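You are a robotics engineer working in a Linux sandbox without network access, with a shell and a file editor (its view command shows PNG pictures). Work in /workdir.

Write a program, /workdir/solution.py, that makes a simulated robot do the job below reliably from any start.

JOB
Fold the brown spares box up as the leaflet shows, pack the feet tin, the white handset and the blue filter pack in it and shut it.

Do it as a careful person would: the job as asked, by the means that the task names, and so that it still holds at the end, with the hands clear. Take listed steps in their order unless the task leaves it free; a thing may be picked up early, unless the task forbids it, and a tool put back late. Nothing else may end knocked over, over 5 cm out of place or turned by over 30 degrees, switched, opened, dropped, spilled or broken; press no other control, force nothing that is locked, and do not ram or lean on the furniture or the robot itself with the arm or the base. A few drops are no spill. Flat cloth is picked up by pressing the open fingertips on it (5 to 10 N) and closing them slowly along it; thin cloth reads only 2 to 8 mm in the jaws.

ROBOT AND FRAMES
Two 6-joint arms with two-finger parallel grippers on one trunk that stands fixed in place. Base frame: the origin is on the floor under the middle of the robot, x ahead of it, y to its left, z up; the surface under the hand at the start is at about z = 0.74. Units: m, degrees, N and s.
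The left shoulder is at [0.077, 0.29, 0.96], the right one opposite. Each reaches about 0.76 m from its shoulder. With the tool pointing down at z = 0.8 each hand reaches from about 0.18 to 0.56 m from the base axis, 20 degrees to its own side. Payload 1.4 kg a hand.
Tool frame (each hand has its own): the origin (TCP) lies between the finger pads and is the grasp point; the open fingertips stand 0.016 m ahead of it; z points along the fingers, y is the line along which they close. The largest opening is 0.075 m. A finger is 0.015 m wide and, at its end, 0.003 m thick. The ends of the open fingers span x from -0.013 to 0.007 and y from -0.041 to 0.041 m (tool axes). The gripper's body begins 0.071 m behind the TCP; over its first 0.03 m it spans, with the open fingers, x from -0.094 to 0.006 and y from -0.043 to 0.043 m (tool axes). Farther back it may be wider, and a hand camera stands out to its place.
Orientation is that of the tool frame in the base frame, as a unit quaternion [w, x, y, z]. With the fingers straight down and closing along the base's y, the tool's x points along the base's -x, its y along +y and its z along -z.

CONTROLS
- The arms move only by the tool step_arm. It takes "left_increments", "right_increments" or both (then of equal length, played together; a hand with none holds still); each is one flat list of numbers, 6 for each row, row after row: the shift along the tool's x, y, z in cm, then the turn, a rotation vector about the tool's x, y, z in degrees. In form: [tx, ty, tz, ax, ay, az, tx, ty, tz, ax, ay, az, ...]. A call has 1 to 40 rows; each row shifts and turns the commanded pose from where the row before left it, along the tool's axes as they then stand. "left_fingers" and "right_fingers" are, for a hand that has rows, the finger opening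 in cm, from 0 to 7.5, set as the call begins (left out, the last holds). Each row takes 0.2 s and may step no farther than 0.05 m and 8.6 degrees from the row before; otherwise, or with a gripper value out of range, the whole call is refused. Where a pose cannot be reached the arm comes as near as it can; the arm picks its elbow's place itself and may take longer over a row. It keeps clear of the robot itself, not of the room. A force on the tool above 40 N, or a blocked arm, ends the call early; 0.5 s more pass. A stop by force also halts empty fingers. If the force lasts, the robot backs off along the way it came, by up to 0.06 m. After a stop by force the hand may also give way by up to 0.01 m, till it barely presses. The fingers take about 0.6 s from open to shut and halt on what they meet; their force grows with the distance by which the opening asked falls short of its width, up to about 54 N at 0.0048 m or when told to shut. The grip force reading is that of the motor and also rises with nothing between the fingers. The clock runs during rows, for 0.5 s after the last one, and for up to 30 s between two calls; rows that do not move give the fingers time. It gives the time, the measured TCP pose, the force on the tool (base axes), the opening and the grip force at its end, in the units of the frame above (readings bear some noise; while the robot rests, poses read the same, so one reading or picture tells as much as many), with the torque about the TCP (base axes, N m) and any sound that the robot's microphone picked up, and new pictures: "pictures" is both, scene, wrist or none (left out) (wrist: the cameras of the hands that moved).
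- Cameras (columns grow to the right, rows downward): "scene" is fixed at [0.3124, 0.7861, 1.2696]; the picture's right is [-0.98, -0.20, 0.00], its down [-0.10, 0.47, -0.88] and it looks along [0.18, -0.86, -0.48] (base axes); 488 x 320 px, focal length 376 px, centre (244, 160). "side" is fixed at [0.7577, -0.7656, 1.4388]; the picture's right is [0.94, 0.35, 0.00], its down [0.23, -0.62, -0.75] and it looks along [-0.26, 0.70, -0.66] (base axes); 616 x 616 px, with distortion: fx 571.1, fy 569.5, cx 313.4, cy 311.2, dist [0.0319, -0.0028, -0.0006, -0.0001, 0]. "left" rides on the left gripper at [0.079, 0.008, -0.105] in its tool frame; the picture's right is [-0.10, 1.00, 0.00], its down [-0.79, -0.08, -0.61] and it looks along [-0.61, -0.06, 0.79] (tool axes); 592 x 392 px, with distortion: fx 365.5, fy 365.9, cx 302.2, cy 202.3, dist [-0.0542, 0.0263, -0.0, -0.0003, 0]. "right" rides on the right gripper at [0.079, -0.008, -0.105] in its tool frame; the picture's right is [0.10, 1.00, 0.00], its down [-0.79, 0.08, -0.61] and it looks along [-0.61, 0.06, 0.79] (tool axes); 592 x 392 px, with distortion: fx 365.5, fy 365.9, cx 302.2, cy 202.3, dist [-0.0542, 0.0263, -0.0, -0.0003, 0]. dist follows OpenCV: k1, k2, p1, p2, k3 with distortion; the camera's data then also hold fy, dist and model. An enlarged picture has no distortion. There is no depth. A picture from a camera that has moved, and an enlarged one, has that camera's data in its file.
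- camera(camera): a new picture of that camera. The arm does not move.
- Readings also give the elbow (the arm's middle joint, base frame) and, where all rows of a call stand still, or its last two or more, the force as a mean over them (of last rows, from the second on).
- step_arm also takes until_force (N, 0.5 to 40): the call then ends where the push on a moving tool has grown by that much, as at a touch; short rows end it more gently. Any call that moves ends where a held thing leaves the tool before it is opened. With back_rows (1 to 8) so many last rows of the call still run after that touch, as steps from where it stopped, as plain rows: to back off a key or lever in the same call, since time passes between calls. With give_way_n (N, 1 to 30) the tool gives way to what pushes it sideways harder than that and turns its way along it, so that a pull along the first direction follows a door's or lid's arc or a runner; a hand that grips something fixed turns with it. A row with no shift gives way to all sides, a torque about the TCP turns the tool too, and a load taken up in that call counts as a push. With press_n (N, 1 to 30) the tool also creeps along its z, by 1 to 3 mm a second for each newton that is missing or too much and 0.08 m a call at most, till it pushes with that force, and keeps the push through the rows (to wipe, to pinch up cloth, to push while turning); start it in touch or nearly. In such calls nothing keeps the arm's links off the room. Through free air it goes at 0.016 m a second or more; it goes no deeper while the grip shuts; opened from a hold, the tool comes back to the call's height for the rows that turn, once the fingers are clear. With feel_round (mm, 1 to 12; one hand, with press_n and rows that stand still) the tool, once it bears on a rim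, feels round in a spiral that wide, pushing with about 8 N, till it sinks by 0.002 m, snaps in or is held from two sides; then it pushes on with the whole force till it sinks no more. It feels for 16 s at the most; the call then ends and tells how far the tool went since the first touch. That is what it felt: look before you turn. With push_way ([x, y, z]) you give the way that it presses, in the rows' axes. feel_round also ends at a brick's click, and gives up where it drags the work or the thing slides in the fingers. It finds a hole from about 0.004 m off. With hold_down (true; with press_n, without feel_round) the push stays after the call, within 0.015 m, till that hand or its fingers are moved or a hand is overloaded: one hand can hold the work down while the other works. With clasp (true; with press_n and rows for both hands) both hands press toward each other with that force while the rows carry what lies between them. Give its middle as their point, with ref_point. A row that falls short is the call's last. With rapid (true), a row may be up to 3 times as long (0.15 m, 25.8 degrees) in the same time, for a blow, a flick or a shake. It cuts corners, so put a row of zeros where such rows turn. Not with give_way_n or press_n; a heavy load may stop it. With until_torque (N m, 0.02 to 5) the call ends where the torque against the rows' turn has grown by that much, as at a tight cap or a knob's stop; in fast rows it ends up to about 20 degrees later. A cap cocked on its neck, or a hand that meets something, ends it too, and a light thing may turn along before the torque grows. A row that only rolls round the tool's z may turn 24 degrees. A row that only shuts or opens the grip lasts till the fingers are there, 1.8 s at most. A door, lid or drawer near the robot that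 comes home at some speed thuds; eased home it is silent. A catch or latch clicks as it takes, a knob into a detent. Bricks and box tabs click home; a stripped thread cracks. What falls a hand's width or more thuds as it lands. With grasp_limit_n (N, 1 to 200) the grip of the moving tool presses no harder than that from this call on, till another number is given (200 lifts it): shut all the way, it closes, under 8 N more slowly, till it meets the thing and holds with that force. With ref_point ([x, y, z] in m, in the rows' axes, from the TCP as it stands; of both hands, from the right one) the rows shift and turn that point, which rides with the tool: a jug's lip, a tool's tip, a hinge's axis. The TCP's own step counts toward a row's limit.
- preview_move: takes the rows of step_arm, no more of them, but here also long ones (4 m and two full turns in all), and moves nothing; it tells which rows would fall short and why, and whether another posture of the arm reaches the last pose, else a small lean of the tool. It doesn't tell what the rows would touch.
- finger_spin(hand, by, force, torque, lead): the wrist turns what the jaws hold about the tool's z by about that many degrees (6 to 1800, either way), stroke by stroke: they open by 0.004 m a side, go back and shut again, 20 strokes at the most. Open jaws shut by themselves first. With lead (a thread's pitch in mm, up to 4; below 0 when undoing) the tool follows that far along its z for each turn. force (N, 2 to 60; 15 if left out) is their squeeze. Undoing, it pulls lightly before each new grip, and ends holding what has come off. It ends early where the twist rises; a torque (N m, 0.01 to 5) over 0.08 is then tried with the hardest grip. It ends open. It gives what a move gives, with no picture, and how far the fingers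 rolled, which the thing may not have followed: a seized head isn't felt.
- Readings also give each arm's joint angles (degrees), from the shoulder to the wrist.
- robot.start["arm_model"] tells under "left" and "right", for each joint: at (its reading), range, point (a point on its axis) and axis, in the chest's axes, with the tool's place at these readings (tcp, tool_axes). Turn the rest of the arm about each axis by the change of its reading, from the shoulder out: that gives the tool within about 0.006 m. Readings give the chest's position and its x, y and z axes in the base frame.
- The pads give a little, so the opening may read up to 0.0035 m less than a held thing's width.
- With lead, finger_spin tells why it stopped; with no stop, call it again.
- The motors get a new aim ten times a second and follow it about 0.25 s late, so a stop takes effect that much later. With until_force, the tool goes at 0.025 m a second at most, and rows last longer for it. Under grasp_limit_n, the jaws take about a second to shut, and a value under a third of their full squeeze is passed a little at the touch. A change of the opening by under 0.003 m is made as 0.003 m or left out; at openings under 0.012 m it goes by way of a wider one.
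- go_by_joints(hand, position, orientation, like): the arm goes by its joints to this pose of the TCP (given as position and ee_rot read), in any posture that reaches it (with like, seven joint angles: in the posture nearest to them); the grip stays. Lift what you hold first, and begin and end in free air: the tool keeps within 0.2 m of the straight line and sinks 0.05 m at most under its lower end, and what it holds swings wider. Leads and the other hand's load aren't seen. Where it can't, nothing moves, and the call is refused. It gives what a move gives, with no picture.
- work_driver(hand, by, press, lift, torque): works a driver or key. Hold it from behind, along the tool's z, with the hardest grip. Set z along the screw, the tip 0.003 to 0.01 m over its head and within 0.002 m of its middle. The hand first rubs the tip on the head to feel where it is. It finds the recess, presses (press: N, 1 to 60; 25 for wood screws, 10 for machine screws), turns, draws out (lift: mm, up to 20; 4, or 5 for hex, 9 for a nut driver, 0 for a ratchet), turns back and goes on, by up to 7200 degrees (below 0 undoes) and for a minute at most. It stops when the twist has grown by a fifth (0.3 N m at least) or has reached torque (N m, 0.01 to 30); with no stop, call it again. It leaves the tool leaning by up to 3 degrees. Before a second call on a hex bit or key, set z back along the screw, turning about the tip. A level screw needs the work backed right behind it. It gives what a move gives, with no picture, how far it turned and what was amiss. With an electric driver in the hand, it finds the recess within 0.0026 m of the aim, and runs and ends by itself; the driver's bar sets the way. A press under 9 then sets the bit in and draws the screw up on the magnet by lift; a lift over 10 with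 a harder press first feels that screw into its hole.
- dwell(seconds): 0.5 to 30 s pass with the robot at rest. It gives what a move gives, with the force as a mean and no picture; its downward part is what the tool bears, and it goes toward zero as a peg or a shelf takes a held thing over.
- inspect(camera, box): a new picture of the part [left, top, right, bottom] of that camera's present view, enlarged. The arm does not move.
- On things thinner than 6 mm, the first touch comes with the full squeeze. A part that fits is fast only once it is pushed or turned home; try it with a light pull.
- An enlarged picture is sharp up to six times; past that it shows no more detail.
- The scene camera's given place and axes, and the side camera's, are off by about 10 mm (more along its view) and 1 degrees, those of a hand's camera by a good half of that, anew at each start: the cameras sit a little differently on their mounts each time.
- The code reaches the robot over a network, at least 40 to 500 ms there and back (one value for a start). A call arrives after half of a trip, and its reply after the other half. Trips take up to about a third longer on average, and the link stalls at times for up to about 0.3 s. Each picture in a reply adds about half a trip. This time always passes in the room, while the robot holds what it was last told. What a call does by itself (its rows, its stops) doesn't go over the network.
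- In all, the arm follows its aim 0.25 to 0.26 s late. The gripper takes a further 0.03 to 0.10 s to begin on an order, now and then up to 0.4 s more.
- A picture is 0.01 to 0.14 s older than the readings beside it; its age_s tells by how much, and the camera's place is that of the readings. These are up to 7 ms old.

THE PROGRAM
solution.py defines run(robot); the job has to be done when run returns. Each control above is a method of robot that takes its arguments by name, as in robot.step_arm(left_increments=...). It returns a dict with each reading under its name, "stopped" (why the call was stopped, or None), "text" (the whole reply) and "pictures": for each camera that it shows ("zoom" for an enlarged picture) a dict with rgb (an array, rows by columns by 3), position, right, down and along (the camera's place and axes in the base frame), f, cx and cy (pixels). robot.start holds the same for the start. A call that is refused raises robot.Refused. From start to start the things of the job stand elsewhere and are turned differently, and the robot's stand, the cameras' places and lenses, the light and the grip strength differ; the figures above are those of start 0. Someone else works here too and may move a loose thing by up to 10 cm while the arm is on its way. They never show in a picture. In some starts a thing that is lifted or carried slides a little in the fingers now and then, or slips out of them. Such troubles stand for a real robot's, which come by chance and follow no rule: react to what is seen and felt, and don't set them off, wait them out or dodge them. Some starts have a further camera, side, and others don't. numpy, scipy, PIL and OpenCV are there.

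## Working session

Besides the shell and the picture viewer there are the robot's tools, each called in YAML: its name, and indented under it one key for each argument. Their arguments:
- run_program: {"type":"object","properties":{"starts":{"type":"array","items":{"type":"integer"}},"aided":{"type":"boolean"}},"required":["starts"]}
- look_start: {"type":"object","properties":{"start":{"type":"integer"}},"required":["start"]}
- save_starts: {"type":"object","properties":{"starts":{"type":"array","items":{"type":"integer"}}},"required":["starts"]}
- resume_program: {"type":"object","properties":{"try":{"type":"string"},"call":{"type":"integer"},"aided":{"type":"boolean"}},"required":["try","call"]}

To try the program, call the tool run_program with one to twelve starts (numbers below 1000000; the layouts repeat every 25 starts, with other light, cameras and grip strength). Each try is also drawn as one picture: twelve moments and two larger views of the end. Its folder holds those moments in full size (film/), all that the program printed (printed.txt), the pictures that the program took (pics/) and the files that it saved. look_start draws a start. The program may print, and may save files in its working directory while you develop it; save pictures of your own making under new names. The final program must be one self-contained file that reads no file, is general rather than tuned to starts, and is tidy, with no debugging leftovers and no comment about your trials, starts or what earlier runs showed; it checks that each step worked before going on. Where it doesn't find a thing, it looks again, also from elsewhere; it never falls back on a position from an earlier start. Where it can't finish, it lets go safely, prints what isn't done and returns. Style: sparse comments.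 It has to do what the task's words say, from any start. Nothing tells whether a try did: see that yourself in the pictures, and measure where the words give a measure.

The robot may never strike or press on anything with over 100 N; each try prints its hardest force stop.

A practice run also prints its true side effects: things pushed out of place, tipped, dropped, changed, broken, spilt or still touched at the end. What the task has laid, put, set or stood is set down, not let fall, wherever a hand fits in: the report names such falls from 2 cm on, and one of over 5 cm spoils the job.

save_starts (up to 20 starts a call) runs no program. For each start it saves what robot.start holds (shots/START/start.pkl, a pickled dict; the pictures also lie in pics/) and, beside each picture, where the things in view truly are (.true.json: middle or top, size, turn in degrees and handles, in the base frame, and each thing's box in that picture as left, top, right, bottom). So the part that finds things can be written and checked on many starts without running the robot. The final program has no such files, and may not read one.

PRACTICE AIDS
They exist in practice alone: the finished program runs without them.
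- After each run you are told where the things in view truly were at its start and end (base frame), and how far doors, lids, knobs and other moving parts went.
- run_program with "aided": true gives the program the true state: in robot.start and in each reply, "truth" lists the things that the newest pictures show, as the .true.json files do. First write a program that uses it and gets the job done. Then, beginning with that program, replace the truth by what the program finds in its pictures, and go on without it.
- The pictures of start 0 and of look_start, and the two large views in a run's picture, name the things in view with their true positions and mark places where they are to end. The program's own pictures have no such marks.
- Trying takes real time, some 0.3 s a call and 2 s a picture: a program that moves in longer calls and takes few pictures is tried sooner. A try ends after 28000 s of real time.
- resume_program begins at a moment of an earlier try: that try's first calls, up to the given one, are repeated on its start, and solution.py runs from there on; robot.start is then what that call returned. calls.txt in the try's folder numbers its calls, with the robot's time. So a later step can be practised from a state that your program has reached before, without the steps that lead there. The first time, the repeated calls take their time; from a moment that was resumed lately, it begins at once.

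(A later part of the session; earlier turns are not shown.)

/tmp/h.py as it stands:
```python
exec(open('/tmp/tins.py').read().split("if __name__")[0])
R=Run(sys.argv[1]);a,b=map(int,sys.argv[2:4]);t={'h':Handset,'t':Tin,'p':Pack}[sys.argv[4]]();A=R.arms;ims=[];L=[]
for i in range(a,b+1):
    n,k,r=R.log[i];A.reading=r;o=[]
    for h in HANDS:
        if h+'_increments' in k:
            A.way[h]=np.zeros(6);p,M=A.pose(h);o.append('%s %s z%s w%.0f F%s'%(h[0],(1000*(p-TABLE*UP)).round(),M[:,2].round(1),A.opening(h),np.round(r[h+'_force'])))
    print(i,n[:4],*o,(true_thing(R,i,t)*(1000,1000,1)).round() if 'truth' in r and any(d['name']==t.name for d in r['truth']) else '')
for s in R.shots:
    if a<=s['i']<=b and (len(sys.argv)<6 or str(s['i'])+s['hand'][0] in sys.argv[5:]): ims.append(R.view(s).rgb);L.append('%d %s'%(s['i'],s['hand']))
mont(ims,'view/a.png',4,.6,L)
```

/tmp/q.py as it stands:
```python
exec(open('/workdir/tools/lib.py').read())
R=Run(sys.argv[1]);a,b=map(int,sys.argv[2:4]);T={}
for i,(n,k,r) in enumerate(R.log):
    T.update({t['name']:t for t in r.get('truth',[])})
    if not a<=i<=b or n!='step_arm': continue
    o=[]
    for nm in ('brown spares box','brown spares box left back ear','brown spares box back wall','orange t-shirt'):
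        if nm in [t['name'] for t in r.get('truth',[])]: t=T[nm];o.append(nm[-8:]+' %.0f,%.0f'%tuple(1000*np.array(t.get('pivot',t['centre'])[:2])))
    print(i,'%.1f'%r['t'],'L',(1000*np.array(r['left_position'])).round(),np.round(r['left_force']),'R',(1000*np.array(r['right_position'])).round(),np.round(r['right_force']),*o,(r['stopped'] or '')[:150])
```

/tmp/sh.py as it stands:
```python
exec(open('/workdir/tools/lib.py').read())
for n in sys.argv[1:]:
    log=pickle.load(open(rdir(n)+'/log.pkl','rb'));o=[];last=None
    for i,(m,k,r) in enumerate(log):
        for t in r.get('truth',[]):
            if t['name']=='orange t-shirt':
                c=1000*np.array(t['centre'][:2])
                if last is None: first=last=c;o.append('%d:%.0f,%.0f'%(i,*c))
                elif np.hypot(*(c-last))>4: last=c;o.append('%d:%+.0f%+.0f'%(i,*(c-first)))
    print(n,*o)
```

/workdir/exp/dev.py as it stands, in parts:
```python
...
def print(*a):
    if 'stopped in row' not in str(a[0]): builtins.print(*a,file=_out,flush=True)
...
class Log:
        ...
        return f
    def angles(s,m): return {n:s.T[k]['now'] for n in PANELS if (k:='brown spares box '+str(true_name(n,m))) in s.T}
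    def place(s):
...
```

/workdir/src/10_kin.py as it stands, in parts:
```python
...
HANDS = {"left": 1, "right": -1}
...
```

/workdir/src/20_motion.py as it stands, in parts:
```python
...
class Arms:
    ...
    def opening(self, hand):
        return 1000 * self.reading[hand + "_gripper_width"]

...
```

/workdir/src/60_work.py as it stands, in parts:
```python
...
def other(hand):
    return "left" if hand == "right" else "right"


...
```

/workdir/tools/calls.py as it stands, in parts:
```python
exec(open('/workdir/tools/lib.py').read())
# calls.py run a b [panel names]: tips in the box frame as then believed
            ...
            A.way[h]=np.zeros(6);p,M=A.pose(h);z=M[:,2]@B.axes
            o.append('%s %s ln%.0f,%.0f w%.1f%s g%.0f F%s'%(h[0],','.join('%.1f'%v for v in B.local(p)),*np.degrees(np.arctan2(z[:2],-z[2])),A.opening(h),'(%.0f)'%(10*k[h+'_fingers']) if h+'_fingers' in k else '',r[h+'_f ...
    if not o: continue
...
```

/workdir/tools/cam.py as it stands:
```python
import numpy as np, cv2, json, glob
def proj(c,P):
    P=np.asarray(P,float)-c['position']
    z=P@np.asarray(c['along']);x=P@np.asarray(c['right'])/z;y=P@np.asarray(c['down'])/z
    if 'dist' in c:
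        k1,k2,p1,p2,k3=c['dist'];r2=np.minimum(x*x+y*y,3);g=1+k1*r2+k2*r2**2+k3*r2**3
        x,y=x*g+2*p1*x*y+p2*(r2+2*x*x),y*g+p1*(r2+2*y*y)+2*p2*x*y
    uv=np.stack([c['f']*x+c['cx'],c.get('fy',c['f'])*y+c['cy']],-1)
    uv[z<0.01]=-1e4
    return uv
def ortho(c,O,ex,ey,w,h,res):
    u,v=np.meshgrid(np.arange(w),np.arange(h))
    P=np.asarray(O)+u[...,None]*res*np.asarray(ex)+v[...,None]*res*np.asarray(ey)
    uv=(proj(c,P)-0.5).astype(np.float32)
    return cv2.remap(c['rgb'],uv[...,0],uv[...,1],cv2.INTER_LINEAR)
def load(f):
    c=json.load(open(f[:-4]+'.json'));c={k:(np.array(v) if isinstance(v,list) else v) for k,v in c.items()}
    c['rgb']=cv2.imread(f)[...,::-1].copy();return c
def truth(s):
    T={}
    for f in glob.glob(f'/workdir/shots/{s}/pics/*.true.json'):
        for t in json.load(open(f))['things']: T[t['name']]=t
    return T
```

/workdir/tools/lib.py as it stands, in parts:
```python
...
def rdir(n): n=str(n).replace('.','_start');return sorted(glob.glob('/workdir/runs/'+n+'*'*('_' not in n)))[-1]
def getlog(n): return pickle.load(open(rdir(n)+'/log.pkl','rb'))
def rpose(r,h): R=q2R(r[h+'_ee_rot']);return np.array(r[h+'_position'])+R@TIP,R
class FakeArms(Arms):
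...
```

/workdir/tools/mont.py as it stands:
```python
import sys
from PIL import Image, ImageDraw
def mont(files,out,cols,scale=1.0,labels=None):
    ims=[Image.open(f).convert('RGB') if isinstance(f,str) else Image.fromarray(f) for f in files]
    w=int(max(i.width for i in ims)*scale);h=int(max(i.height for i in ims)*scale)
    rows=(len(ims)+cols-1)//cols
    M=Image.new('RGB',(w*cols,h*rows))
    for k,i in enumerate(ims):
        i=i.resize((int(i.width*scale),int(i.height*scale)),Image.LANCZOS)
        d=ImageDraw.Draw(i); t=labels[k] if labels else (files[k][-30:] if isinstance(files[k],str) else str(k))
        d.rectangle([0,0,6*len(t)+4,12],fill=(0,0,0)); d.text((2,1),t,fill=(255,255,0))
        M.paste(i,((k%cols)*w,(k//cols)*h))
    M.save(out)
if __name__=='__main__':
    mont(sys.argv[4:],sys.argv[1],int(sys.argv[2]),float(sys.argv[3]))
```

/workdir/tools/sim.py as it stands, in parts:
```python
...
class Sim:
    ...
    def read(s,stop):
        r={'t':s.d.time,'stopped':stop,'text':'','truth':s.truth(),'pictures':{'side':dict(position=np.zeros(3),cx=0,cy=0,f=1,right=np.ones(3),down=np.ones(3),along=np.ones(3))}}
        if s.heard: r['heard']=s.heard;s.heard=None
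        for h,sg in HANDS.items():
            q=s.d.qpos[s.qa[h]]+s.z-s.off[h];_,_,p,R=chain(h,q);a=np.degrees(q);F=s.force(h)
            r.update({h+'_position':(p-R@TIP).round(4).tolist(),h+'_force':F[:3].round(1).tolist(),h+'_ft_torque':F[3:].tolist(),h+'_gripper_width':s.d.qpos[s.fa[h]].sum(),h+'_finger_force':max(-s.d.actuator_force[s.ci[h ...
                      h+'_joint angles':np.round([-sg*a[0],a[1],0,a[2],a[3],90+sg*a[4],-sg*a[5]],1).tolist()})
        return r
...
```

```bash
cd /workdir && cp old/solution_062.py solution.py; for s in 27 52 77 102; do echo "--- $s"; sed '/== free/q' runs/066_start$s/out.txt; done; python3 /tmp/sh.py 066.27 066.52 066.77 066.102 066.85 066.70 066.69; echo; sed -n '/== creased/,$p' runs/066_start85/out.txt | head -70
```

```text
--- 27
variant [18, 10, 60]
found 485,-99,-63.1 agree 0.99 486,-96,-63.0 edge 0.271 tin=346,264,0 hand=561,229,44 pack=680,-518,122
== survey 15 1min
15 slide 445,-79,-68.8 > at=452,-79,-69.1   
26 tug 593,-154,1 at 619,-173,1 > at=457,-77,-70.5   
53 slide 417,-57,-76.2 > at=421,-56,-78.2   
   STOP [('tug', 1400)] +82  the force on the tool passed its limit at 40 N (the
64 tug 559,-147,1 at 586,-146,1 > at=449,-77,-84.4  ORAN-29-7 
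97 slide 409,-57,-90.2 > at=415,-57,-92.7   
   STOP [('tug', 1400)] +123  the force on the tool passed its limit at 40 N (the
108 tug 528,-154,1 at 556,-155,1 > at=429,-68,-97.0  ORAN-43-5 
138 slide 389,-48,-97.0 > at=398,-46,-98.4   
   STOP [('tug', 1400)] +168  the force on the tool passed its limit at 42 N (the
149 tug 501,-151,1 at 529,-152,1 > at=447,-84,-107.6  ORAN-45-23 FOLD+4-16 agree 0.98/8
184 slide 407,-64,-101.9 > at=416,-64,-104.2   
   STOP [('tug', 1400)] +212  the force on the tool passed its limit at 44 N (the
195 tug 513,-179,1 at 535,-182,1 > at=424,-81,-107.4  ORAN-51-28 
FAILED getting the cloth off the box
end 17:38 18:34 227 cpu 34 at=425,-82,-107.5 wN=1 eNb=1 sF=2 wF=1
--- 52
variant [18, 10, 0]
found 484,-99,-63.0 agree 0.99 486,-96,-63.0 edge 0.271 tin=344,264,0 hand=560,229,44 pack=680,-518,120
== survey 15 1min
15 slide 444,-79,-68.7 > at=449,-75,-69.0   
   STOP [('tug', 1400)] +44  the force on the tool passed its limit at 40 N (the
26 tug 595,-159,1 at 616,-170,1 > at=475,-94,-79.9  FOLD-3-17 agree 0.82/4
57 slide 435,-74,-82.8 > at=444,-72,-85.7   
   STOP [('tug', 1400)] +84  the force on the tool passed its limit at 40 N (the
68 tug 569,-154,1 at 595,-155,1 > at=475,-100,-93.8  ORAN-8-7 
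98 slide 435,-80,-91.0 > at=447,-79,-92.3   
109 tug 566,-178,1 at 589,-179,1 > at=446,-79,-92.3  ORAN-1-15 
== free 133 31min
--- 77
variant [21, 0, 60]
found 484,-100,-63.1 agree 0.99 486,-96,-63.0 edge 0.271 tin=345,263,0 hand=560,228,44 pack=679,-518,122
== survey 15 1min
15 slide 444,-80,-68.9 > at=449,-77,-69.3   
26 tug 589,-153,1 at 616,-173,1 > at=449,-77,-69.4   
51 slide 409,-57,-75.2 > at=412,-55,-77.8   
   STOP [('tug', 1400)] +79  the force on the tool passed its limit at 40 N (the
62 tug 543,-131,1 at 577,-131,1 > at=437,-85,-86.9  ORAN-32-6 
94 slide 397,-65,-89.8 > at=400,-60,-90.8   
105 tug 521,-180,1 at 541,-185,1 > at=404,-67,-94.0  ORAN-38-35 
134 slide 374,-47,-96.9 > at=374,-44,-98.0   
== free 145 33min
--- 102
variant [14, 12, 60]
found 486,-99,-63.0 agree 0.99 486,-96,-63.0 edge 0.274 tin=345,264,0 hand=561,229,44 pack=681,-518,120
== survey 15 1min
15 slide 446,-79,-68.8 > at=455,-80,-68.0   
26 tug 600,-159,1 at 622,-173,1 > at=454,-79,-67.7   
53 slide 414,-59,-73.5 > at=424,-59,-74.7   
64 tug 565,-125,1 at 592,-119,1 > at=481,-98,-87.2  ORAN+34-25 FOLD+0-18 agree 0.97/8
99 slide 441,-78,-90.1 > at=450,-78,-91.6   
== free 110 24min
066.27 26:693,-171 38:+7-3 39:+11-7 40:+17-12 64:-17-6 74:-21-2 81:-18-7 82:-12-15 108:-24-14 118:-27-9 123:-26-14 149:-41-10 168:-25-34 195:-32-28 212:-32-41 216:-34-36
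066.52 26:691,-171 40:+8-7 43:+13-14 44:+17-22 68:+6-22 78:+2-19 84:+7-28 118:+3-26 121:+13-38
066.77 26:688,-172 38:+9-3 39:+12-6 62:-18-3 72:-25+3 77:-23-1 79:-16-11 105:-42-13 121:-20-50 122:-26-40
066.102 26:694,-172 38:+6+0 39:+11-4 40:+21-11 64:+2-3 74:-6+2 80:-3-2 82:+8-13 84:+81-60 85:+53-31
066.85 21:563,-71 25:-2-5 27:+16+8 28:+26+16
066.70 8:563,-171 26:+11-9 27:+17-16 28:+27-24
066.69 25:688,-28 38:+3-4

== creased 868 47min
848 folding > at=389,-94,89.9 eFb=76   
872 sweep_ear > eNb=92 eFb=92   
889 fetch >    
904 fetch > at=389,-94,89.8   
packing the feet tin: the feet tin is no longer between the fingers
919 fetch > at=389,-94,89.9   
FAILED finding the feet tin
end 17:37 18:28 960 cpu 142 at=388,-93,89.9 front=89 ridge=90 inner=89 flap=37 sN=89 wN=86 eNf=90 eNb=94 sF=89 wF=86 eFf=90 eFb=93
```

```bash
cd /workdir && head -60 runs/066_start70/out.txt; echo ...; tail -8 runs/066_start70/out.txt; wc -l runs/066_start70/out.txt
```

```text
found 314,-92,105.6 agree 0.99 316,-91,106.1 edge 0.142 tin=252,311,0 hand=418,245,-10 pack=628,-357,132
== survey 15 1min
15 tug 464,-170,1 at 487,-170,1 > at=313,-92,105.7  ORAN+25-21 
41 slide 293,-92,100.0 > at=302,-90,101.5   
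== free 52 11min
54 park >   tin=227,335,0 
70 park > at=302,-90,101.6  hand=502,341,-10 
sliding the box: left hand out of reach, approached as far as the arm can: row 6 (row 6: the arm would meet the robot's body; short by 0.004 m and 1.0 degrees)
85 slide 330,-28,84.0 > at=302,-90,101.5   agree 0.99/8
sliding the box: left hand out of reach, approached as far as the arm can: row 7 (row 7: the arm would meet the robot's body; short by 0.004 m and 1.0 degrees)
100 slide 330,-28,84.0 > at=302,-90,101.6   agree 0.99/8
sliding the box: left hand out of reach, approached as far as the arm can: row 6 (row 6: the arm would meet the robot's body; short by 0.003 m and 1.0 degrees)
115 slide 330,-36,84.0 >    agree 0.99/8
sliding the box: left hand out of reach, approached as far as the arm can: row 5 (row 5: the arm would meet the robot's body; short by 0.003 m and 1.0 degrees)
130 slide 330,-28,84.0 >    agree 0.99/8
sliding the box: left hand out of reach, approached as far as the arm can: row 6 (row 6: the arm would meet the robot's body; short by 0.003 m and 1.0 degrees)
145 slide 330,-28,84.0 > at=302,-90,101.5   agree 0.99/8
sliding the box: left hand out of reach, approached as far as the arm can: row 6 (row 6: the arm would meet the robot's body; short by 0.003 m and 1.0 degrees)
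160 slide 330,-28,84.0 >    agree 0.99/8
sliding the box: left hand out of reach, approached as far as the arm can: row 6 (row 6: the arm would meet the robot's body; short by 0.003 m and 1.0 degrees)
175 slide 330,-28,84.0 >    agree 0.99/8
sliding the box: left hand out of reach, approached as far as the arm can: row 5 (row 5: the arm would meet the robot's body; short by 0.003 m and 1.0 degrees)
190 slide 330,-36,84.0 > at=302,-90,101.6   agree 0.99/8
205 raising > at=304,-90,101.7 sF=16   
sliding the box: left hand out of reach, approached as far as the arm can: row 5 (row 5: the arm would meet the robot's body; short by 0.003 m and 1.0 degrees)
222 slide 330,-60,84.0 > at=304,-89,101.7   agree 0.99/8
sliding the box: left hand out of reach, approached as far as the arm can: row 5 (row 5: the arm would meet the robot's body; short by 0.003 m and 1.0 degrees)
237 slide 330,-44,84.0 >    agree 0.99/8
sliding the box: left hand out of reach, approached as far as the arm can: row 5 (row 5: the arm would meet the robot's body; short by 0.004 m and 1.0 degrees)
252 slide 330,-44,84.0 > at=304,-90,101.7   agree 0.99/8
sliding the box: left hand out of reach, approached as far as the arm can: row 5 (row 5: the arm would meet the robot's body; short by 0.004 m and 1.0 degrees)
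267 slide 330,-44,84.0 >    agree 0.99/8
sliding the box: left hand out of reach, approached as far as the arm can: row 5 (row 5: the arm would meet the robot's body; short by 0.004 m and 1.0 degrees)
282 slide 330,-44,84.0 >    agree 0.99/8
sliding the box: left hand out of reach, approached as far as the arm can: row 5 (row 5: the arm would meet the robot's body; short by 0.003 m and 1.0 degrees)
297 slide 330,-60,84.0 >    agree 0.99/8
sliding the box: left hand out of reach, approached as far as the arm can: row 6 (row 6: the arm would meet the robot's body; short by 0.003 m and 1.0 degrees)
312 slide 330,-60,84.0 >    agree 0.99/8
sliding the box: left hand out of reach, approached as far as the arm can: row 5 (row 5: the arm would meet the robot's body; short by 0.003 m and 1.0 degrees)
327 slide 330,-60,84.0 > at=304,-89,101.7   agree 0.99/8
sliding the box: left hand out of reach, approached as far as the arm can: row 6 (row 6: the arm would meet the robot's body; short by 0.003 m and 1.0 degrees)
342 slide 330,-60,84.0 >    agree 0.99/8
sliding the box: left hand out of reach, approached as far as the arm can: row 5 (row 5: the arm would meet the robot's body; short by 0.003 m and 0.0 degrees)
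357 slide 330,-60,84.0 >    agree 0.99/8
372 raising > at=305,-89,101.8 sF=35   
sliding the box: left hand out of reach, approached as far as the arm can: row 6 (row 6: the arm would meet the robot's body; short by 0.003 m and 1.0 degrees)
389 slide 330,-76,86.0 >    agree 0.99/8
sliding the box: left hand out of reach, approached as far as the arm can: row 5 (row 5: the arm would meet the robot's body; short by 0.003 m and 1.0 degrees)
404 slide 330,-76,86.0 >    agree 0.99/8
sliding the box: left hand out of reach, approached as far as the arm can: row 5 (row 5: the arm would meet the robot's body; short by 0.003 m and 1.0 degrees)
419 slide 330,-76,86.0 >    agree 0.99/8
sliding the box: left hand out of reach, approached as far as the arm can: row 5 (row 5: the arm would meet the robot's body; short by 0.003 m and 1.0 degrees)
434 slide 330,-76,86.0 >    agree 0.99/8
sliding the box: left hand out of reach, approached as far as the arm can: row 7 (row 7: the arm would meet the robot's body; short by 0.003 m and 1.0 degrees)
449 slide 330,-76,86.0 >    agree 0.99/8
sliding the box: left hand out of reach, approached as far as the arm can: row 5 (row 5: the arm would meet the robot's body; short by 0.003 m and 1.0 degrees)
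464 slide 330,-76,86.0 >    agree 0.99/8
sliding the box: left hand out of reach, approached as far as the arm can: row 6 (row 6: the arm would meet the robot's body; short by 0.004 m and 1.0 degrees)
479 slide 330,-76,86.0 >    agree 0.99/8
sliding the box: left hand out of reach, approached as far as the arm can: row 5 (row 5: the arm would meet the robot's body; short by 0.003 m and 1.0 degrees)
...
1961 slide 378,-52,84.0 >    agree 0.99/8
sliding the box: left hand out of reach, approached as far as the arm can: row 6 (row 6: the arm would meet the robot's body; short by 0.003 m and 1.0 degrees)
1976 slide 378,-52,84.0 >    agree 0.99/8
sliding the box: left hand out of reach, approached as far as the arm can: row 6 (row 6: the arm would meet the robot's body; short by 0.004 m and 0.0 degrees)
1991 slide 378,-52,84.0 >    agree 0.99/8
sliding the box: left hand out of reach, approached as far as the arm can: row 5 (row 5: the arm would meet the robot's body; short by 0.003 m and 1.0 degrees)
FAILED REAL TIME LIMIT
end 17:37 18:49 2017 cpu 363 at=307,-88,101.5 sF=63 eFf=1
284 runs/066_start70/out.txt
```

```bash
cd /workdir && python3 /tmp/q.py 066.70 85 100 | cut -c1-130; python3 - <<'E'
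import pickle
log=pickle.load(open('/workdir/runs/066_start70/log.pkl','rb'))
for i in range(85,100):
    n,k,r=log[i];print(i,n,[x for x in k if 'incr' in x],r['left_joint angles'],r['left_ee_rot'],[ (a,b) for a,b in r.items() if 'reach' in a])
E
grep -v "^sliding\|slide" runs/066_start70/out.txt; sed -n '1,/== creased/p' runs/066_start85/out.txt | grep -n "tin\|hand\|park"
```

```text
86 209.9 L [247. 128. 850.] [0. 1. 1.] R [ 287. -125.  853.] [ 0. -0.  1.] ares box 304,-89 ack wall 286,-4 
87 211.2 L [241. 131. 772.] [0. 0. 0.] R [ 281. -128.  775.] [-0.  0.  2.] ares box 304,-89 ack wall 286,-4 
88 213.0 L [246. 126. 762.] [0. 1. 2.] R [ 284. -126.  760.] [ 1. -1.  7.] ares box 304,-89 ack wall 286,-4 
89 214.1 L [246. 126. 761.] [-1.  1.  1.] R [ 284. -126.  760.] [ 1. -1.  6.] ares box 304,-89 ack wall 286,-4 
90 215.6 L [253. 124. 852.] [ 0.  0. -1.] R [ 284. -126.  760.] [ 1. -1.  9.] ares box 304,-89 ack wall 286,-4 
91 216.8 L [249. 127. 852.] [-1.  0. -1.] R [ 284. -126.  760.] [-1.  0.  7.] ares box 304,-89 ack wall 286,-4 
92 218.2 L [249. 127. 852.] [ 0.  0. -2.] R [ 286. -127.  848.] [-0.  1. -1.] ares box 304,-89 ack wall 286,-4 
95 224.1 L [312. 140. 949.] [-2.  2. -1.] R [ 368. -173.  948.] [-3. -2. -1.] ares box 304,-89 ack wall 286,-4 
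96 226.5 L [325. 302. 950.] [2. 0. 0.] R [ 326. -256.  950.] [3. 2. 2.] ares box 304,-89 
97 228.9 L [333. 149. 948.] [-2.  1. -1.] R [ 342. -168.  947.] [-2. -1. -0.] ares box 304,-89 ack wall 286,-4 
98 231.4 L [353. 310. 951.] [ 2. -0.  0.] R [ 305. -237.  950.] [2. 1. 1.] ares box 304,-89 
85 go_by_joints [] [18.2, 5.7, 0.0, 105.4, 67.2, 90.8, -44.9] [0.013, 0.522, 0.853, 0.01] []
86 step_arm ['right_increments', 'left_increments'] [36.6, 9.5, 0.0, 124.9, 43.9, 90.2, 38.4] [0.012, -0.016, 1.0, -0.007] []
87 step_arm ['right_increments', 'left_increments'] [36.8, 21.3, 0.0, 132.5, 25.6, 90.2, 39.1] [0.005, -0.019, 1.0, -0.001] []
88 step_arm ['right_increments', 'left_increments'] [36.9, 23.2, 0.0, 132.8, 21.8, 90.2, 39.2] [0.016, -0.02, 1.0, -0.01] [('left hand out of reach, approached as far as the arm can', "row 6 (row 6: the arm would meet the robot's body; short by 0.004 m and 1.0 degrees)")]
89 step_arm ['left_increments'] [36.9, 23.3, 0.0, 132.8, 21.8, 90.2, 39.2] [0.015, -0.02, 1.0, -0.009] []
90 step_arm ['left_increments'] [36.4, 9.3, 0.0, 124.7, 42.8, 90.3, 38.8] [0.024, -0.02, 0.999, -0.015] []
91 step_arm ['right_increments'] [36.4, 9.3, 0.0, 124.7, 44.0, 90.3, 38.8] [0.015, -0.021, 1.0, -0.009] []
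92 step_arm ['right_increments'] [36.4, 9.3, 0.0, 124.6, 44.1, 90.3, 38.8] [0.016, -0.021, 1.0, -0.009] []
93 go_by_joints [] [36.4, 9.2, 0.0, 124.6, 44.1, 90.3, 38.8] [0.016, -0.021, 1.0, -0.009] []
94 go_by_joints [] [36.3, 8.7, 0.0, 124.5, 44.8, 90.4, 38.6] [0.016, -0.021, 1.0, -0.008] []
95 step_arm ['right_increments', 'left_increments'] [34.8, 13.2, 0.0, 96.4, 68.1, 90.5, -13.2] [0.02, 0.407, 0.913, 0.001] []
96 step_arm ['right_increments', 'left_increments'] [8.0, 2.2, 0.0, 109.3, 66.7, 91.0, -54.8] [0.011, 0.521, 0.853, 0.014] []
97 step_arm ['right_increments', 'left_increments'] [33.7, 14.7, 0.0, 94.9, 68.4, 90.2, -34.6] [0.018, 0.56, 0.828, 0.003] []
98 step_arm ['right_increments', 'left_increments'] [7.0, 5.0, 0.0, 106.0, 67.3, 90.9, -75.9] [0.008, 0.661, 0.75, 0.015] []
99 go_by_joints [] [7.1, 5.0, 0.0, 106.1, 67.1, 90.9, -75.9] [0.008, 0.663, 0.749, 0.016] []
found 314,-92,105.6 agree 0.99 316,-91,106.1 edge 0.142 tin=252,311,0 hand=418,245,-10 pack=628,-357,132
== survey 15 1min
15 tug 464,-170,1 at 487,-170,1 > at=313,-92,105.7  ORAN+25-21 
== free 52 11min
54 park >   tin=227,335,0 
70 park > at=302,-90,101.6  hand=502,341,-10 
205 raising > at=304,-90,101.7 sF=16   
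372 raising > at=305,-89,101.8 sF=35   
539 raising > at=308,-89,101.9 sF=65   
  plan pinch right -90 y=0.52 pitch=-0.053 room=-14
raising a side: no room
709 raising > at=308,-88,101.9 sN=-2   
  plan pinch right -90 y=-0.029 pitch=0.08 room=-14
raising a side: no room
863 raising > at=308,-89,101.9   
  plan pinch right -90 y=0.25 pitch=-0.072 room=-14
raising a side: no room
1017 raising > at=308,-88,101.8   
  plan pinch right -90 y=0.094 pitch=-0.002 room=-14
raising a side: no room
1171 raising > at=308,-88,101.9   
  plan pinch right -90 y=-0.051 pitch=-0.13 room=-14
raising a side: no room
1325 raising > at=308,-88,101.8   
  plan pinch right -90 y=0.021 pitch=-0.0073 room=-14
raising a side: no room
1479 raising >    
  plan pinch right -90 y=0.037 pitch=0.015 room=-14
raising a side: no room
1634 raising >    
  plan pinch right -90 y=0.0023 pitch=0.047 room=-14
raising a side: no room
1788 raising >    
  plan pinch right -90 y=-0.11 pitch=-0.04 room=-14
raising a side: no room
1942 raising >    
FAILED REAL TIME LIMIT
end 17:37 18:49 2017 cpu 363 at=307,-88,101.5 sF=63 eFf=1
1:found 328,-69,96.9 agree 0.99 336,-61,98.0 edge 0.139 tin=222,354,0 hand=416,318,-120 pack=630,-333,168
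17:201 setting > at=397,-95,90.2 sF=83 eFf=-4 eFb=-4   
18:220 setting > at=397,-95,90.1 sN=75 eNb=-1   
19:238 setting > at=397,-95,90.2 sN=91 eNf=-24 eNb=-26   
36:498 setting > sN=90   
38:523 setting > at=388,-108,89.8 sF=84   
57:815 park >    
```

```bash
cd /workdir && cat src/55_table.py; python3 /tmp/h.py 066.85 889 960 t | cut -c1-170
```

```text
# ---------------------------------------------------------------- the table and the loose things

def level_grid(low, high, step, z):
    x, y = np.mgrid[low[0]:high[0]:step, low[1]:high[1]:step]
    return np.stack([x, y, np.full_like(x, z)], -1)


def spacing(grid):
    return grid[1, 0, 0] - grid[0, 0, 0]


def blur(image, spread):
    return cv2.GaussianBlur(image, (0, 0), spread)


def mosaic(views, points, seen_in):
    """The mean of what the views show at the points, by how sharply each sees them, and that weight."""
    total, weights = 0.0, 1e-6
    for view in views:
        eye = view.place()[0]
        clear = np.float32(view.sample(view.clear, view.pixels(points)) > 0.99)
        weight = clear * (0.3 * (eye[2] - TABLE) / ((points - eye) ** 2).sum(-1)) ** 2
        total, weights = total + weight * seen_in(view, points, clear), weights + weight
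    return np.float32(total / weights), weights


def signed_distance(mask):
    outside, inside = (cv2.distanceTransform(np.uint8(m), cv2.DIST_L2, 5) for m in (~mask, mask))
    return np.minimum(outside, 999) - inside


class Table:
    """A map of the table's top and of the cloth that lies about on it."""

    LOW, HIGH, CELL = vec(0.1, -0.65), vec(0.85, 0.6), 0.003

    def __init__(self, views):
        self.points = level_grid(self.LOW, self.HIGH, self.CELL, TABLE)
        light, _ = mosaic(views, self.points, lambda v, p, _: v.sample(v.colours, v.pixels(p))[..., 0])
        x, y = self.points[:, 0, 0], self.points[0, :, 1]
        profile = np.median(light[x < 0.45][:, np.abs(y) < 0.25], axis=1)
        self.edge = x[1 + np.argmax(profile[2:] - profile[:-2])]
        top, _ = mosaic(views, self.points, lambda v, p, _: v.sample(v.table + v.card + v.cloth, v.pixels(p)))
        top = cv2.morphologyEx(np.uint8(top > 0.6), cv2.MORPH_CLOSE, np.ones((25, 25))) > 0
        self.inland = self.CELL * signed_distance(~top | (x < self.edge)[:, None])
        self.cloth = np.zeros(top.shape, bool)
        self.update(views, True)

    def update(self, views, stirred):
        """Maps the cloth anew; it can have spread only to where it was stirred."""
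        cloth, weight = mosaic(views, self.points, lambda v, p, _: v.sample(v.cloth, v.pixels(p + 0.007 * UP)))
        cloth = np.uint8(np.where(weight > 0.1, (cloth > 0.75) & (self.cloth | stirred), self.cloth))
        outlines = cv2.findContours(cv2.morphologyEx(cloth, cv2.MORPH_OPEN, np.ones((3, 3))),
                                    cv2.RETR_EXTERNAL, cv2.CHAIN_APPROX_SIMPLE)[0]
        self.cloth = cv2.drawContours(0 * cloth, [o for o in outlines if cv2.contourArea(o) > 40], -1, 1, -1) > 0
        self.off_cloth = self.CELL * signed_distance(self.cloth)
        tops = (self.points + np.clip(0.015 - self.off_cloth, 0, 0.06)[..., None] * UP)[::5, ::5]
        self.heaps = tops[self.off_cloth[::5, ::5] < -0.008]

    def off(self, *groups):
        """A map of the distance from the convex hulls of groups of points."""
        covered = np.zeros(self.cloth.shape, np.uint8)
        for points in groups:
            cells = np.int32(((points[:, 1::-1] - self.LOW[::-1]) / self.CELL).round())
            cv2.fillConvexPoly(covered, cv2.convexHull(cells), 1)
        return self.CELL * signed_distance(covered > 0)

    def at(self, field, points):
        cells = np.clip(((points[..., :2] - self.LOW) / self.CELL).round(), 0, np.subtract(field.shape, 1))
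        return field[tuple(np.moveaxis(cells.astype(int), -1, 0))]


class Thing:
    """Something to be packed. Its axes are u along it and v across, in mm; slot is its place in the box."""

    symmetry, round, grip = 180, False, 20

    def __init__(self):
        self.place, self.packed, self.doubts = None, False, 0

    def pattern(self, u, v):
        """The look of the top, and where that counts."""
        raise NotImplementedError

    def seen_in(self, view, points, clear):
        """The local contrast at the height of the top, and where the colour could be this thing's."""
        light, warm, _ = self.top_view(view, points)
        spread = 0.03 / spacing(points)
        mean = blur(light * clear, spread) / (blur(clear, spread) + 1e-4)
        return np.stack([light - mean, band(warm, -0.3, 0.24, 0.1)])

    def top_view(self, view, points):
        return view.sample(view.colours, view.pixels(points + UP * self.size[2] / 1000)).transpose(2, 0, 1)

    def likeness(self, layers, pattern, mask):
        """How like this thing the picture is round each of its cells."""
        image, likely = layers
        pattern = pattern[0] - (pattern[0] * mask).sum()
        spread = cv2.filter2D(image ** 2, -1, mask) - cv2.filter2D(image, -1, mask) ** 2 + 0.06 ** 2
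        fit = cv2.filter2D(image, -1, pattern * mask) / np.sqrt(spread * (pattern ** 2 * mask).sum())
        return fit * cv2.filter2D(likely, -1, mask)

    def match(self, views, table, centre, reach, step, turns):
        half = int(np.hypot(*self.size[:2]) / 2000 / step + 0.008 / step)
        points = level_grid(centre - reach - half * step, centre + reach + half * step, step, TABLE)
        layers, weight = mosaic(views, points, self.seen_in)
        covered = np.float32(np.minimum(weight / 0.03, 1) * (table.at(table.inland, points) > -0.012))
        x, y = 1000 * step * (np.mgrid[-3 * half - 1:3 * half + 2, -3 * half - 1:3 * half + 2] / 3)
        best = (0.0, None)
        for turn in turns:
            parts = self.pattern(x * cosd(turn) + y * sind(turn), y * cosd(turn) - x * sind(turn))
            *pattern, mask = (cv2.resize(np.float32(part), None, fx=1 / 3, fy=1 / 3, interpolation=cv2.INTER_AREA)
                              for part in parts)
            mask /= mask.sum()
            score = self.likeness(layers, pattern, mask) * cv2.filter2D(covered, -1, mask) ** 2
            score *= (np.abs(points[..., :2] - centre) < reach).all(-1)
            cell = np.unravel_index(np.argmax(score), score.shape)
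            if score[cell] > best[0]:
                best = score[cell], vec(*points[cell][:2], turn)
        return best

    def find(self, views, table, reach=None, least=0.62):
        """Looks for it on the whole table or round its last place, which is kept if it is not seen."""
        if not views:
            return False
        area = (self.place[:2], reach) if reach else (vec(0.5, 0), vec(0.32, 0.58))
        score, place = self.match(views, table, *area, 0.0025, range(0, self.symmetry, 9))
        if score > 0.6 * least:
            fine = 0 * place[2:] if self.round else np.arange(-7.5, 8, 1.5)
            score, place = self.match(views, table, place[:2], 0.01, 0.001, place[2] + fine)
        if score > least:
            self.place = place
        return score > least

    def frame(self, place=None):
        x, y, turn = self.place if place is None else place
        axes = rot(2, np.radians(turn))
        return Frame(vec(x, y, TABLE), axes[:, 0], axes[:, 1])

    def corners(self):
        return vec((1, 1, 2), (1, -1, 2), (-1, -1, 2), (-1, 1, 2)) / 2

    def outline(self, place=None):
        """Points round its top."""
        corners = self.frame(place).world(self.corners() * self.size)
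        return np.concatenate(np.linspace(corners, np.roll(corners, 1, 0), 4, endpoint=False))


class Tin(Thing):
    """Its top mirrors the room in any shade, so it is known by its rim."""

    name, size, slot = "feet tin", vec(55, 55, 24), (-30, -25, 0)
    round, symmetry = True, 1

    def pattern(self, u, v):
        radius, angle = np.hypot(u, v), np.arctan2(v, u)
        arcs = [(np.abs(radius - 27.3) < 1) & (np.cos(angle - middle) > 0.96) for middle in np.radians(range(0, 360, 30))]
        return *[arc * wave(2 * angle) / arc.mean() for arc in arcs for wave in (np.cos, np.sin)], radius < 29

    def seen_in(self, view, points, clear):
        """The edges, as vectors at twice the angle of their direction, and where the colour could be its own."""
        step, (light, warm, green) = spacing(points), self.top_view(view, points)
        gx, gy = np.gradient([blur(layer, 0.0006 / step) for layer in (light, 2 * warm)], step, axis=(1, 2))
        xx, yy, xy = (blur((a * b).sum(0), 0.0008 / step) for a, b in ((gx, gx), (gy, gy), (gx, gy)))
        likely = band(warm, -0.4, 0.6, 0.2) * band(green, -0.25, 9, 0.1)
        return np.stack([*np.divide([xx - yy, 2 * xy], xx + yy + 8 ** 2), likely])

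    def likeness(self, layers, pattern, mask):
        arcs = [sum(cv2.filter2D(layer, -1, part) for layer, part in zip(layers[:2], pattern[i:])) / mask.size
                for i in range(0, len(pattern), 2)]
        return (np.mean(arcs, 0) - 0.6 * np.std(arcs, 0)) * cv2.filter2D(layers[2], -1, mask)

    def corners(self):
        return np.array([(*polar(0.5, angle), 1) for angle in range(0, 360, 30)])


class Handset(Thing):
    name, size, slot = "white handset", vec(115, 38, 17), (0, 43, 0)
    symmetry = 360

    def pattern(self, u, v):
        keys = np.min([np.hypot(u - at, np.abs(v) - 9) for at in (-43.5, -29.5, -15.5, 42.5)], axis=0)
        return (keys > 4.3) & (np.hypot(u - 10.5, v) > 11), (np.abs(u) < 53) & (np.abs(v) < 16)


class Pack(Thing):
    name, size, slot = "blue filter pack", vec(70, 45, 20), (41, -27, 90)
    grip = 9

    def pattern(self, u, v):
        beyond = np.maximum(np.abs(u) - 35, np.abs(v) - 22.5)
        return beyond < 0, beyond < 7

    def seen_in(self, view, points, clear):
        """What is blue both at the height of its top and of its foot is its plan."""
        letters = np.ones((2 * int(0.004 / spacing(points)) + 1,) * 2)
        blue = [cv2.morphologyEx(band(view.sample(view.colours, view.pixels(points + UP * z))[..., 1], -9, -0.6, 0.45),
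                                 cv2.MORPH_CLOSE, letters) for z in (0, self.size[2] / 1000)]
        return np.stack([np.minimum(*blue), np.ones_like(clear)])
889 step l [204. 350. 146.] z[-0.2 -0.1 -1. ] w74 F[ 3.  1. -1.] [ 223.  354. -130.]
890 step l [228. 353. 108.] z[-0.3 -0.1 -1. ] w74 F[-2.  0.  0.] [ 223.  354. -130.]
891 step l [224. 355.  41.] z[-0.3 -0.1 -1. ] w74 F[ 0. -1.  1.] [ 223.  354. -130.]
892 step l [224. 355.   6.] z[-0.3 -0.1 -1. ] w74 F[ 1. -0.  1.] [ 223.  354. -130.]
893 step l [224. 355.   5.] z[-0.3 -0.1 -1. ] w53 F[ 1. -0.  3.] [ 223.  352. -131.]
894 step l [226. 356.  78.] z[-0.3 -0.1 -1. ] w53 F[-1. -1. -1.] [ 226.  353. -131.]Traceback (most recent call last):
  File "/tmp/h.py", line 7, in <module>
    A.way[h]=np.zeros(6);p,M=A.pose(h);o.append('%s %s z%s w%.0f F%s'%(h[0],(1000*(p-TABLE*UP)).round(),M[:,2].round(1),A.opening(h),np.round(r[h+'_force'])))
                             ~~~~~~^^^
  File "/workdir/src/20_motion.py", line 44, in pose
    q = self.joints(hand)
  File "/workdir/src/20_motion.py", line 36, in joints
    a = self.reading[hand + "_joint angles"]
        ~~~~~~~~~~~~^^^^^^^^^^^^^^^^^^^^^^^^
KeyError: 'left_joint angles'
```

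```bash
cd /workdir && sed -i 's/    n,k,r=R.log\[i\];A.reading=r;o=\[\]/    n,k,r=R.log[i];o=[]\n    if n!="step_arm": continue\n    A.reading=r/' /tmp/h.py && sed -n 55,62p runs/066_start85/out.txt; python3 /tmp/h.py 066.85 895 930 t | cut -c1-150; python3 - <<'E'
import pickle
log=pickle.load(open('/workdir/runs/066_start85/log.pkl','rb'))
print(log[895][2]['text'][:600])
E
```

```text
775 folding > at=390,-99,89.7 wN=79   
794 folding > at=389,-99,89.9 wN=88   
815 park >    
830 folding > at=389,-96,89.9 flap=14   
848 folding > at=389,-94,90.0 flap=34   
== creased 868 47min
848 folding > at=389,-94,89.9 eFb=76   
872 sweep_ear > eNb=92 eFb=92   
896 step l [223. 354.  15.] z[-0.3 -0.1 -1. ] w53 F[ 0. -0.  1.] [ 222.  352. -130.]
897 step l [224. 354.   5.] z[-0.3 -0.1 -1. ] w53 F[1. 2. 6.] [ 223.  352. -130.]
898 step l [225. 355.   4.] z[-0.3 -0.1 -1. ] w65 F[ 1.  1. -1.] [ 223.  352. -130.]
899 step l [226. 355. 103.] z[-0.3 -0.1 -1. ] w65 F[ 0. -1. -1.] [ 223.  352. -130.]
900 step l [335.  84. 192.] z[ 0. -0. -1.] w75 F[-4.  3. -1.] r [ 395. -227.  192.] z[-0.  0. -1.] w75 F[-2. -2. -1.] [ 223.  352. -130.]
901 step l [359. 245. 193.] z[ 0.  0. -1.] w75 F[ 2. -1.  1.] r [ 351. -314.  190.] z[ 0. -0. -1.] w75 F[1. 1. 0.] [ 223.  352. -130.]
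904 step l [204. 353. 133.] z[-0.2 -0.1 -1. ] w75 F[ 2. -1.  1.] [ 223.  352. -130.]
905 step l [230. 356. 108.] z[-0.3 -0.  -0.9] w75 F[-2. -1.  0.] [ 223.  352. -130.]
906 step l [224. 351.  40.] z[-0.3 -0.  -0.9] w75 F[0. 0. 1.] [ 223.  352. -130.]
907 step l [223. 351.   6.] z[-0.3 -0.  -0.9] w75 F[0. 0. 1.] [ 223.  352. -130.]
908 step l [223. 350.   6.] z[-0.3 -0.  -0.9] w54 F[-0.  1.  5.] [ 223.  351. -130.]
909 step l [227. 351.  76.] z[-0.3 -0.  -0.9] w54 F[ 0.  0. -2.] [ 227.  352. -130.]
911 step l [223. 352.  15.] z[-0.3 -0.  -0.9] w54 F[ 1. -1.  0.] [ 224.  351. -130.]
912 step l [224. 352.   6.] z[-0.3 -0.  -0.9] w54 F[-0.  0.  6.] [ 225.  351. -130.]
913 step l [224. 352.   4.] z[-0.3 -0.  -0.9] w65 F[ 0. -0. -1.] [ 225.  351. -130.]
914 step l [226. 354. 103.] z[-0.3 -0.  -0.9] w65 F[ 0.  0. -1.] [ 225.  351. -130.]
915 step l [337.  85. 193.] z[ 0. -0. -1.] w75 F[-2.  3. -1.] r [ 394. -227.  192.] z[-0.  0. -1.] w75 F[-2. -1. -1.] [ 225.  351. -130.]
916 step l [355. 244. 192.] z[-0.  0. -1.] w75 F[ 3. -0.  0.] r [ 351. -313.  193.] z[ 0. -0. -1.] w75 F[2. 1. 0.] [ 225.  351. -130.]
919 step l [206. 348. 138.] z[-0.2 -0.1 -1. ] w75 F[ 3.  0. -0.] [ 225.  351. -130.]
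920 step l [230. 355. 108.] z[-0.3  0.  -0.9] w75 F[-1.  0. -0.] [ 225.  351. -130.]
921 step l [224. 351.  40.] z[-0.3  0.  -0.9] w75 F[-1.  1.  1.] [ 173.  271. -129.]
922 step l [224. 351.  40.] z[-0.3  0.  -0.9] w75 F[-0.  0.  0.] [ 173.  271. -129.]
923 step l [224. 351.  40.] z[-0.3  0.  -0.9] w75 F[ 0. -0.  0.] [ 173.  271. -129.]
924 step l [234. 350.  96.] z[-0.3  0.  -1. ] w75 F[-0. -0. -2.] [ 173.  271. -129.]
925 step l [337.  84. 193.] z[ 0. -0. -1.] w75 F[-2.  2.  0.] r [ 394. -227.  192.] z[-0.  0. -1.] w75 F[-2.  0. -1.] [ 173.  271. -129.]
926 step l [357. 244. 192.] z[-0.  0. -1.] w75 F[ 2. -0.  1.] r [ 350. -312.  193.] z[ 0. -0. -1.] w75 F[ 3. -0.  1.] [ 173.  271. -129.]
929 step l [206. 346. 146.] z[-0.2 -0.1 -1. ] w75 F[ 2. -1. -0.] [ 173.  271. -129.]
930 step l [540. 231. 170.] z[ 0.2 -0.  -1. ] w75 F[-5.  1. -1.] [ 173.  271. -129.]
left hand would fall short: row 26 (row 26: the arm would meet the other arm; short by 0.031 m and 8.0 degrees; no clear posture reaches the last pose from here; it does with the tool turned by [2.0, -15.0, 0.0] degrees about the base axes)
```

View /workdir/view/a.png

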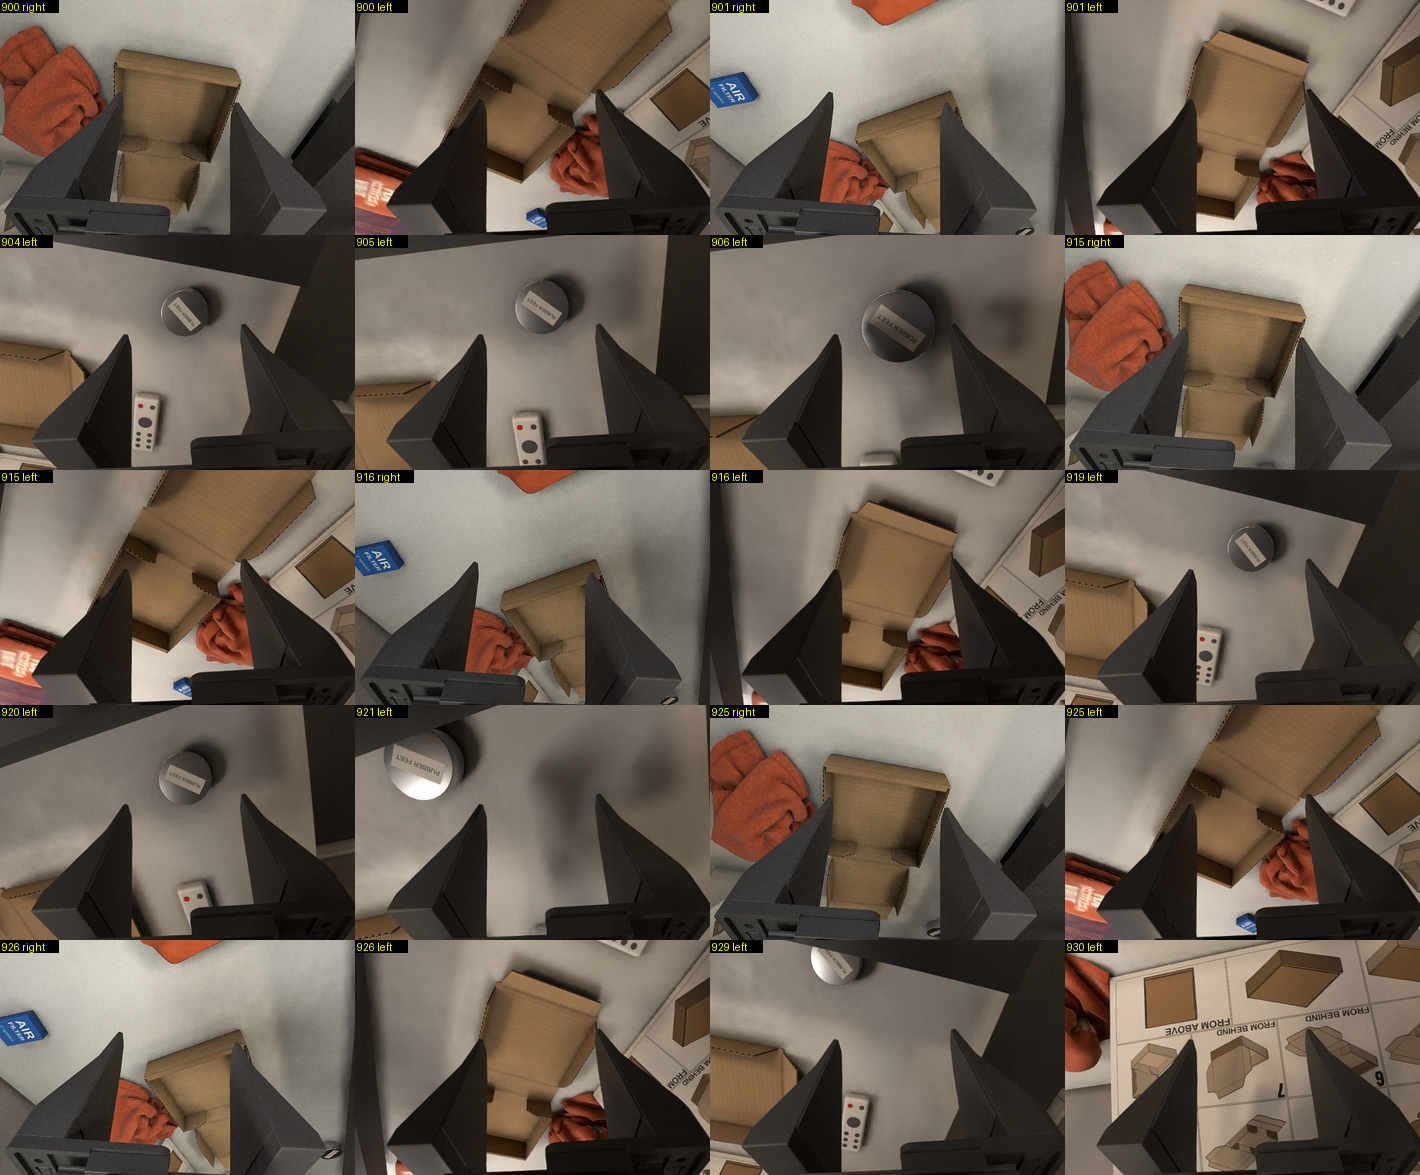

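```bash
cd /workdir && cat > /tmp/q2.py <<'E'
exec(open('/workdir/tools/lib.py').read())
for n in sys.argv[1:]:
    log=pickle.load(open(rdir(n)+'/log.pkl','rb'));out=open(rdir(n)+'/out.txt').read()
    for m in re.finditer(r'^(\d+) tug',out,re.M):
        a=int(m[1]);i=next(i for i in range(a+5,a+20) if any(log[i][1].get(h+'_fingers')==0 and h+'_increments' in log[i][1] and len(log[i][1][h+'_increments'])==36 for h in HANDS))
        h=[h for h in HANDS if h+'_increments' in log[i][1]][0];o=other(h);r0=log[i][2];T=lambda r,nm:next((1000*np.array(t['centre'][:2]) for t in r.get('truth',[]) if t['name']==nm),np.full(2,np.nan))
        s=[]
        for j in range(i+2,i+14):
            r=log[j][2]
            if h+'_fingers' in log[j][1] or h+'_increments' not in log[j][1]: break
            s.append('%.0fN/%.0f/b%.0f/h%.0f,%.0f%s'%(np.hypot(*r[h+'_force'][:2]),1000*np.hypot(*np.subtract(r[h+'_position'],r0[h+'_position'])[:2]),np.hypot(*(T(r,'brown spares box')-T(r0,'brown spares box'))),np.hypot(*r[o+'_force'][:2]),r[o+'_force'][2],'!'+r['stopped'][15:22] if r['stopped'] else ''))
        print(n,a,'w%.1f'%(1000*r0[h+'_gripper_width']),*s)
E
python3 /tmp/q2.py 066.27 066.52 066.77 066.102 066.85 066.70 066.69
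```

```text
066.27 26 w7.7 5N/27/b0/h6,24 5N/36/b0/h6,23 6N/49/b0/h5,23 6N/42/b0/h5,24
066.27 64 w3.4 7N/13/b0/h6,23 7N/16/b0/h7,24 8N/19/b0/h6,24 11N/23/b0/h5,25 12N/29/b0/h6,22 16N/41/b9/h6,21 1N/45/b37/h2,2!3 (left
066.27 108 w6.2 8N/6/b0/h4,24 9N/9/b0/h6,23 13N/11/b0/h5,24 1N/28/b18/h2,1!4 (left
066.27 149 w4.8 9N/7/b0/h3,24 7N/9/b0/h4,22 11N/18/b7/h4,22 13N/19/b7/h5,22 16N/22/b7/h6,22 16N/26/b9/h6,20 18N/33/b14/h7,20 4N/82/b84/h0,3!4 (left
066.27 195 w5.0 8N/6/b0/h4,20 10N/8/b0/h6,20 9N/12/b0/h7,20 14N/17/b1/h6,20 14N/19/b1/h7,20 5N/41/b50/h2,18!3 (left
066.52 26 w7.1 8N/9/b0/h4,24 7N/14/b0/h5,24 8N/33/b0/h5,24 7N/35/b0/h4,23 9N/41/b1/h5,22 12N/51/b6/h5,22 0N/55/b25/h1,-0!3 (left
066.52 68 w4.1 9N/5/b0/h5,21 8N/7/b0/h6,20 13N/12/b3/h5,20 15N/15/b4/h7,21 1N/50/b42/h1,1!4 (left
066.52 109 w4.6 9N/7/b0/h3,21 3N/56/b0/h3,22 5N/50/b0/h1,22
066.77 26 w8.4 6N/29/b0/h2,22 5N/39/b0/h1,22 6N/39/b0/h1,22
066.77 62 w4.4 7N/8/b0/h1,24 10N/11/b0/h1,24 11N/20/b6/h1,21 11N/34/b16/h0,19 11N/44/b23/h1,17 2N/53/b44/h1,-0!4 (left
066.77 105 w4.6 8N/15/b0/h2,22 9N/20/b4/h0,20 8N/22/b4/h1,20 9N/26/b5/h2,21 3N/97/b7/h2,20 5N/48/b7/h1,21
066.102 26 w8.1 4N/23/b0/h7,19 5N/37/b0/h6,19 5N/53/b0/h6,18 5N/42/b0/h6,18
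066.102 64 w3.7 8N/6/b0/h5,20 11N/9/b0/h5,20 12N/12/b0/h7,20 12N/14/b0/h6,21 14N/40/b24/h6,18 14N/42/b24/h5,19 12N/74/b55/h5,17 15N/76/b55/h5,19 2N/176/b69/h6,17 6N/49/b69/h5,18
066.85 15 w4.2 4N/41/b0/h10,21 4N/62/b1/h10,21 6N/52/b1/h10,21
066.70 15 w7.3 3N/24/b0/h6,22 3N/37/b0/h6,23 2N/55/b0/h6,22 3N/39/b0/h5,23
066.69 25 w4.4 10N/6/b0/h4,25 5N/20/b0/h0,4!3 (left
```

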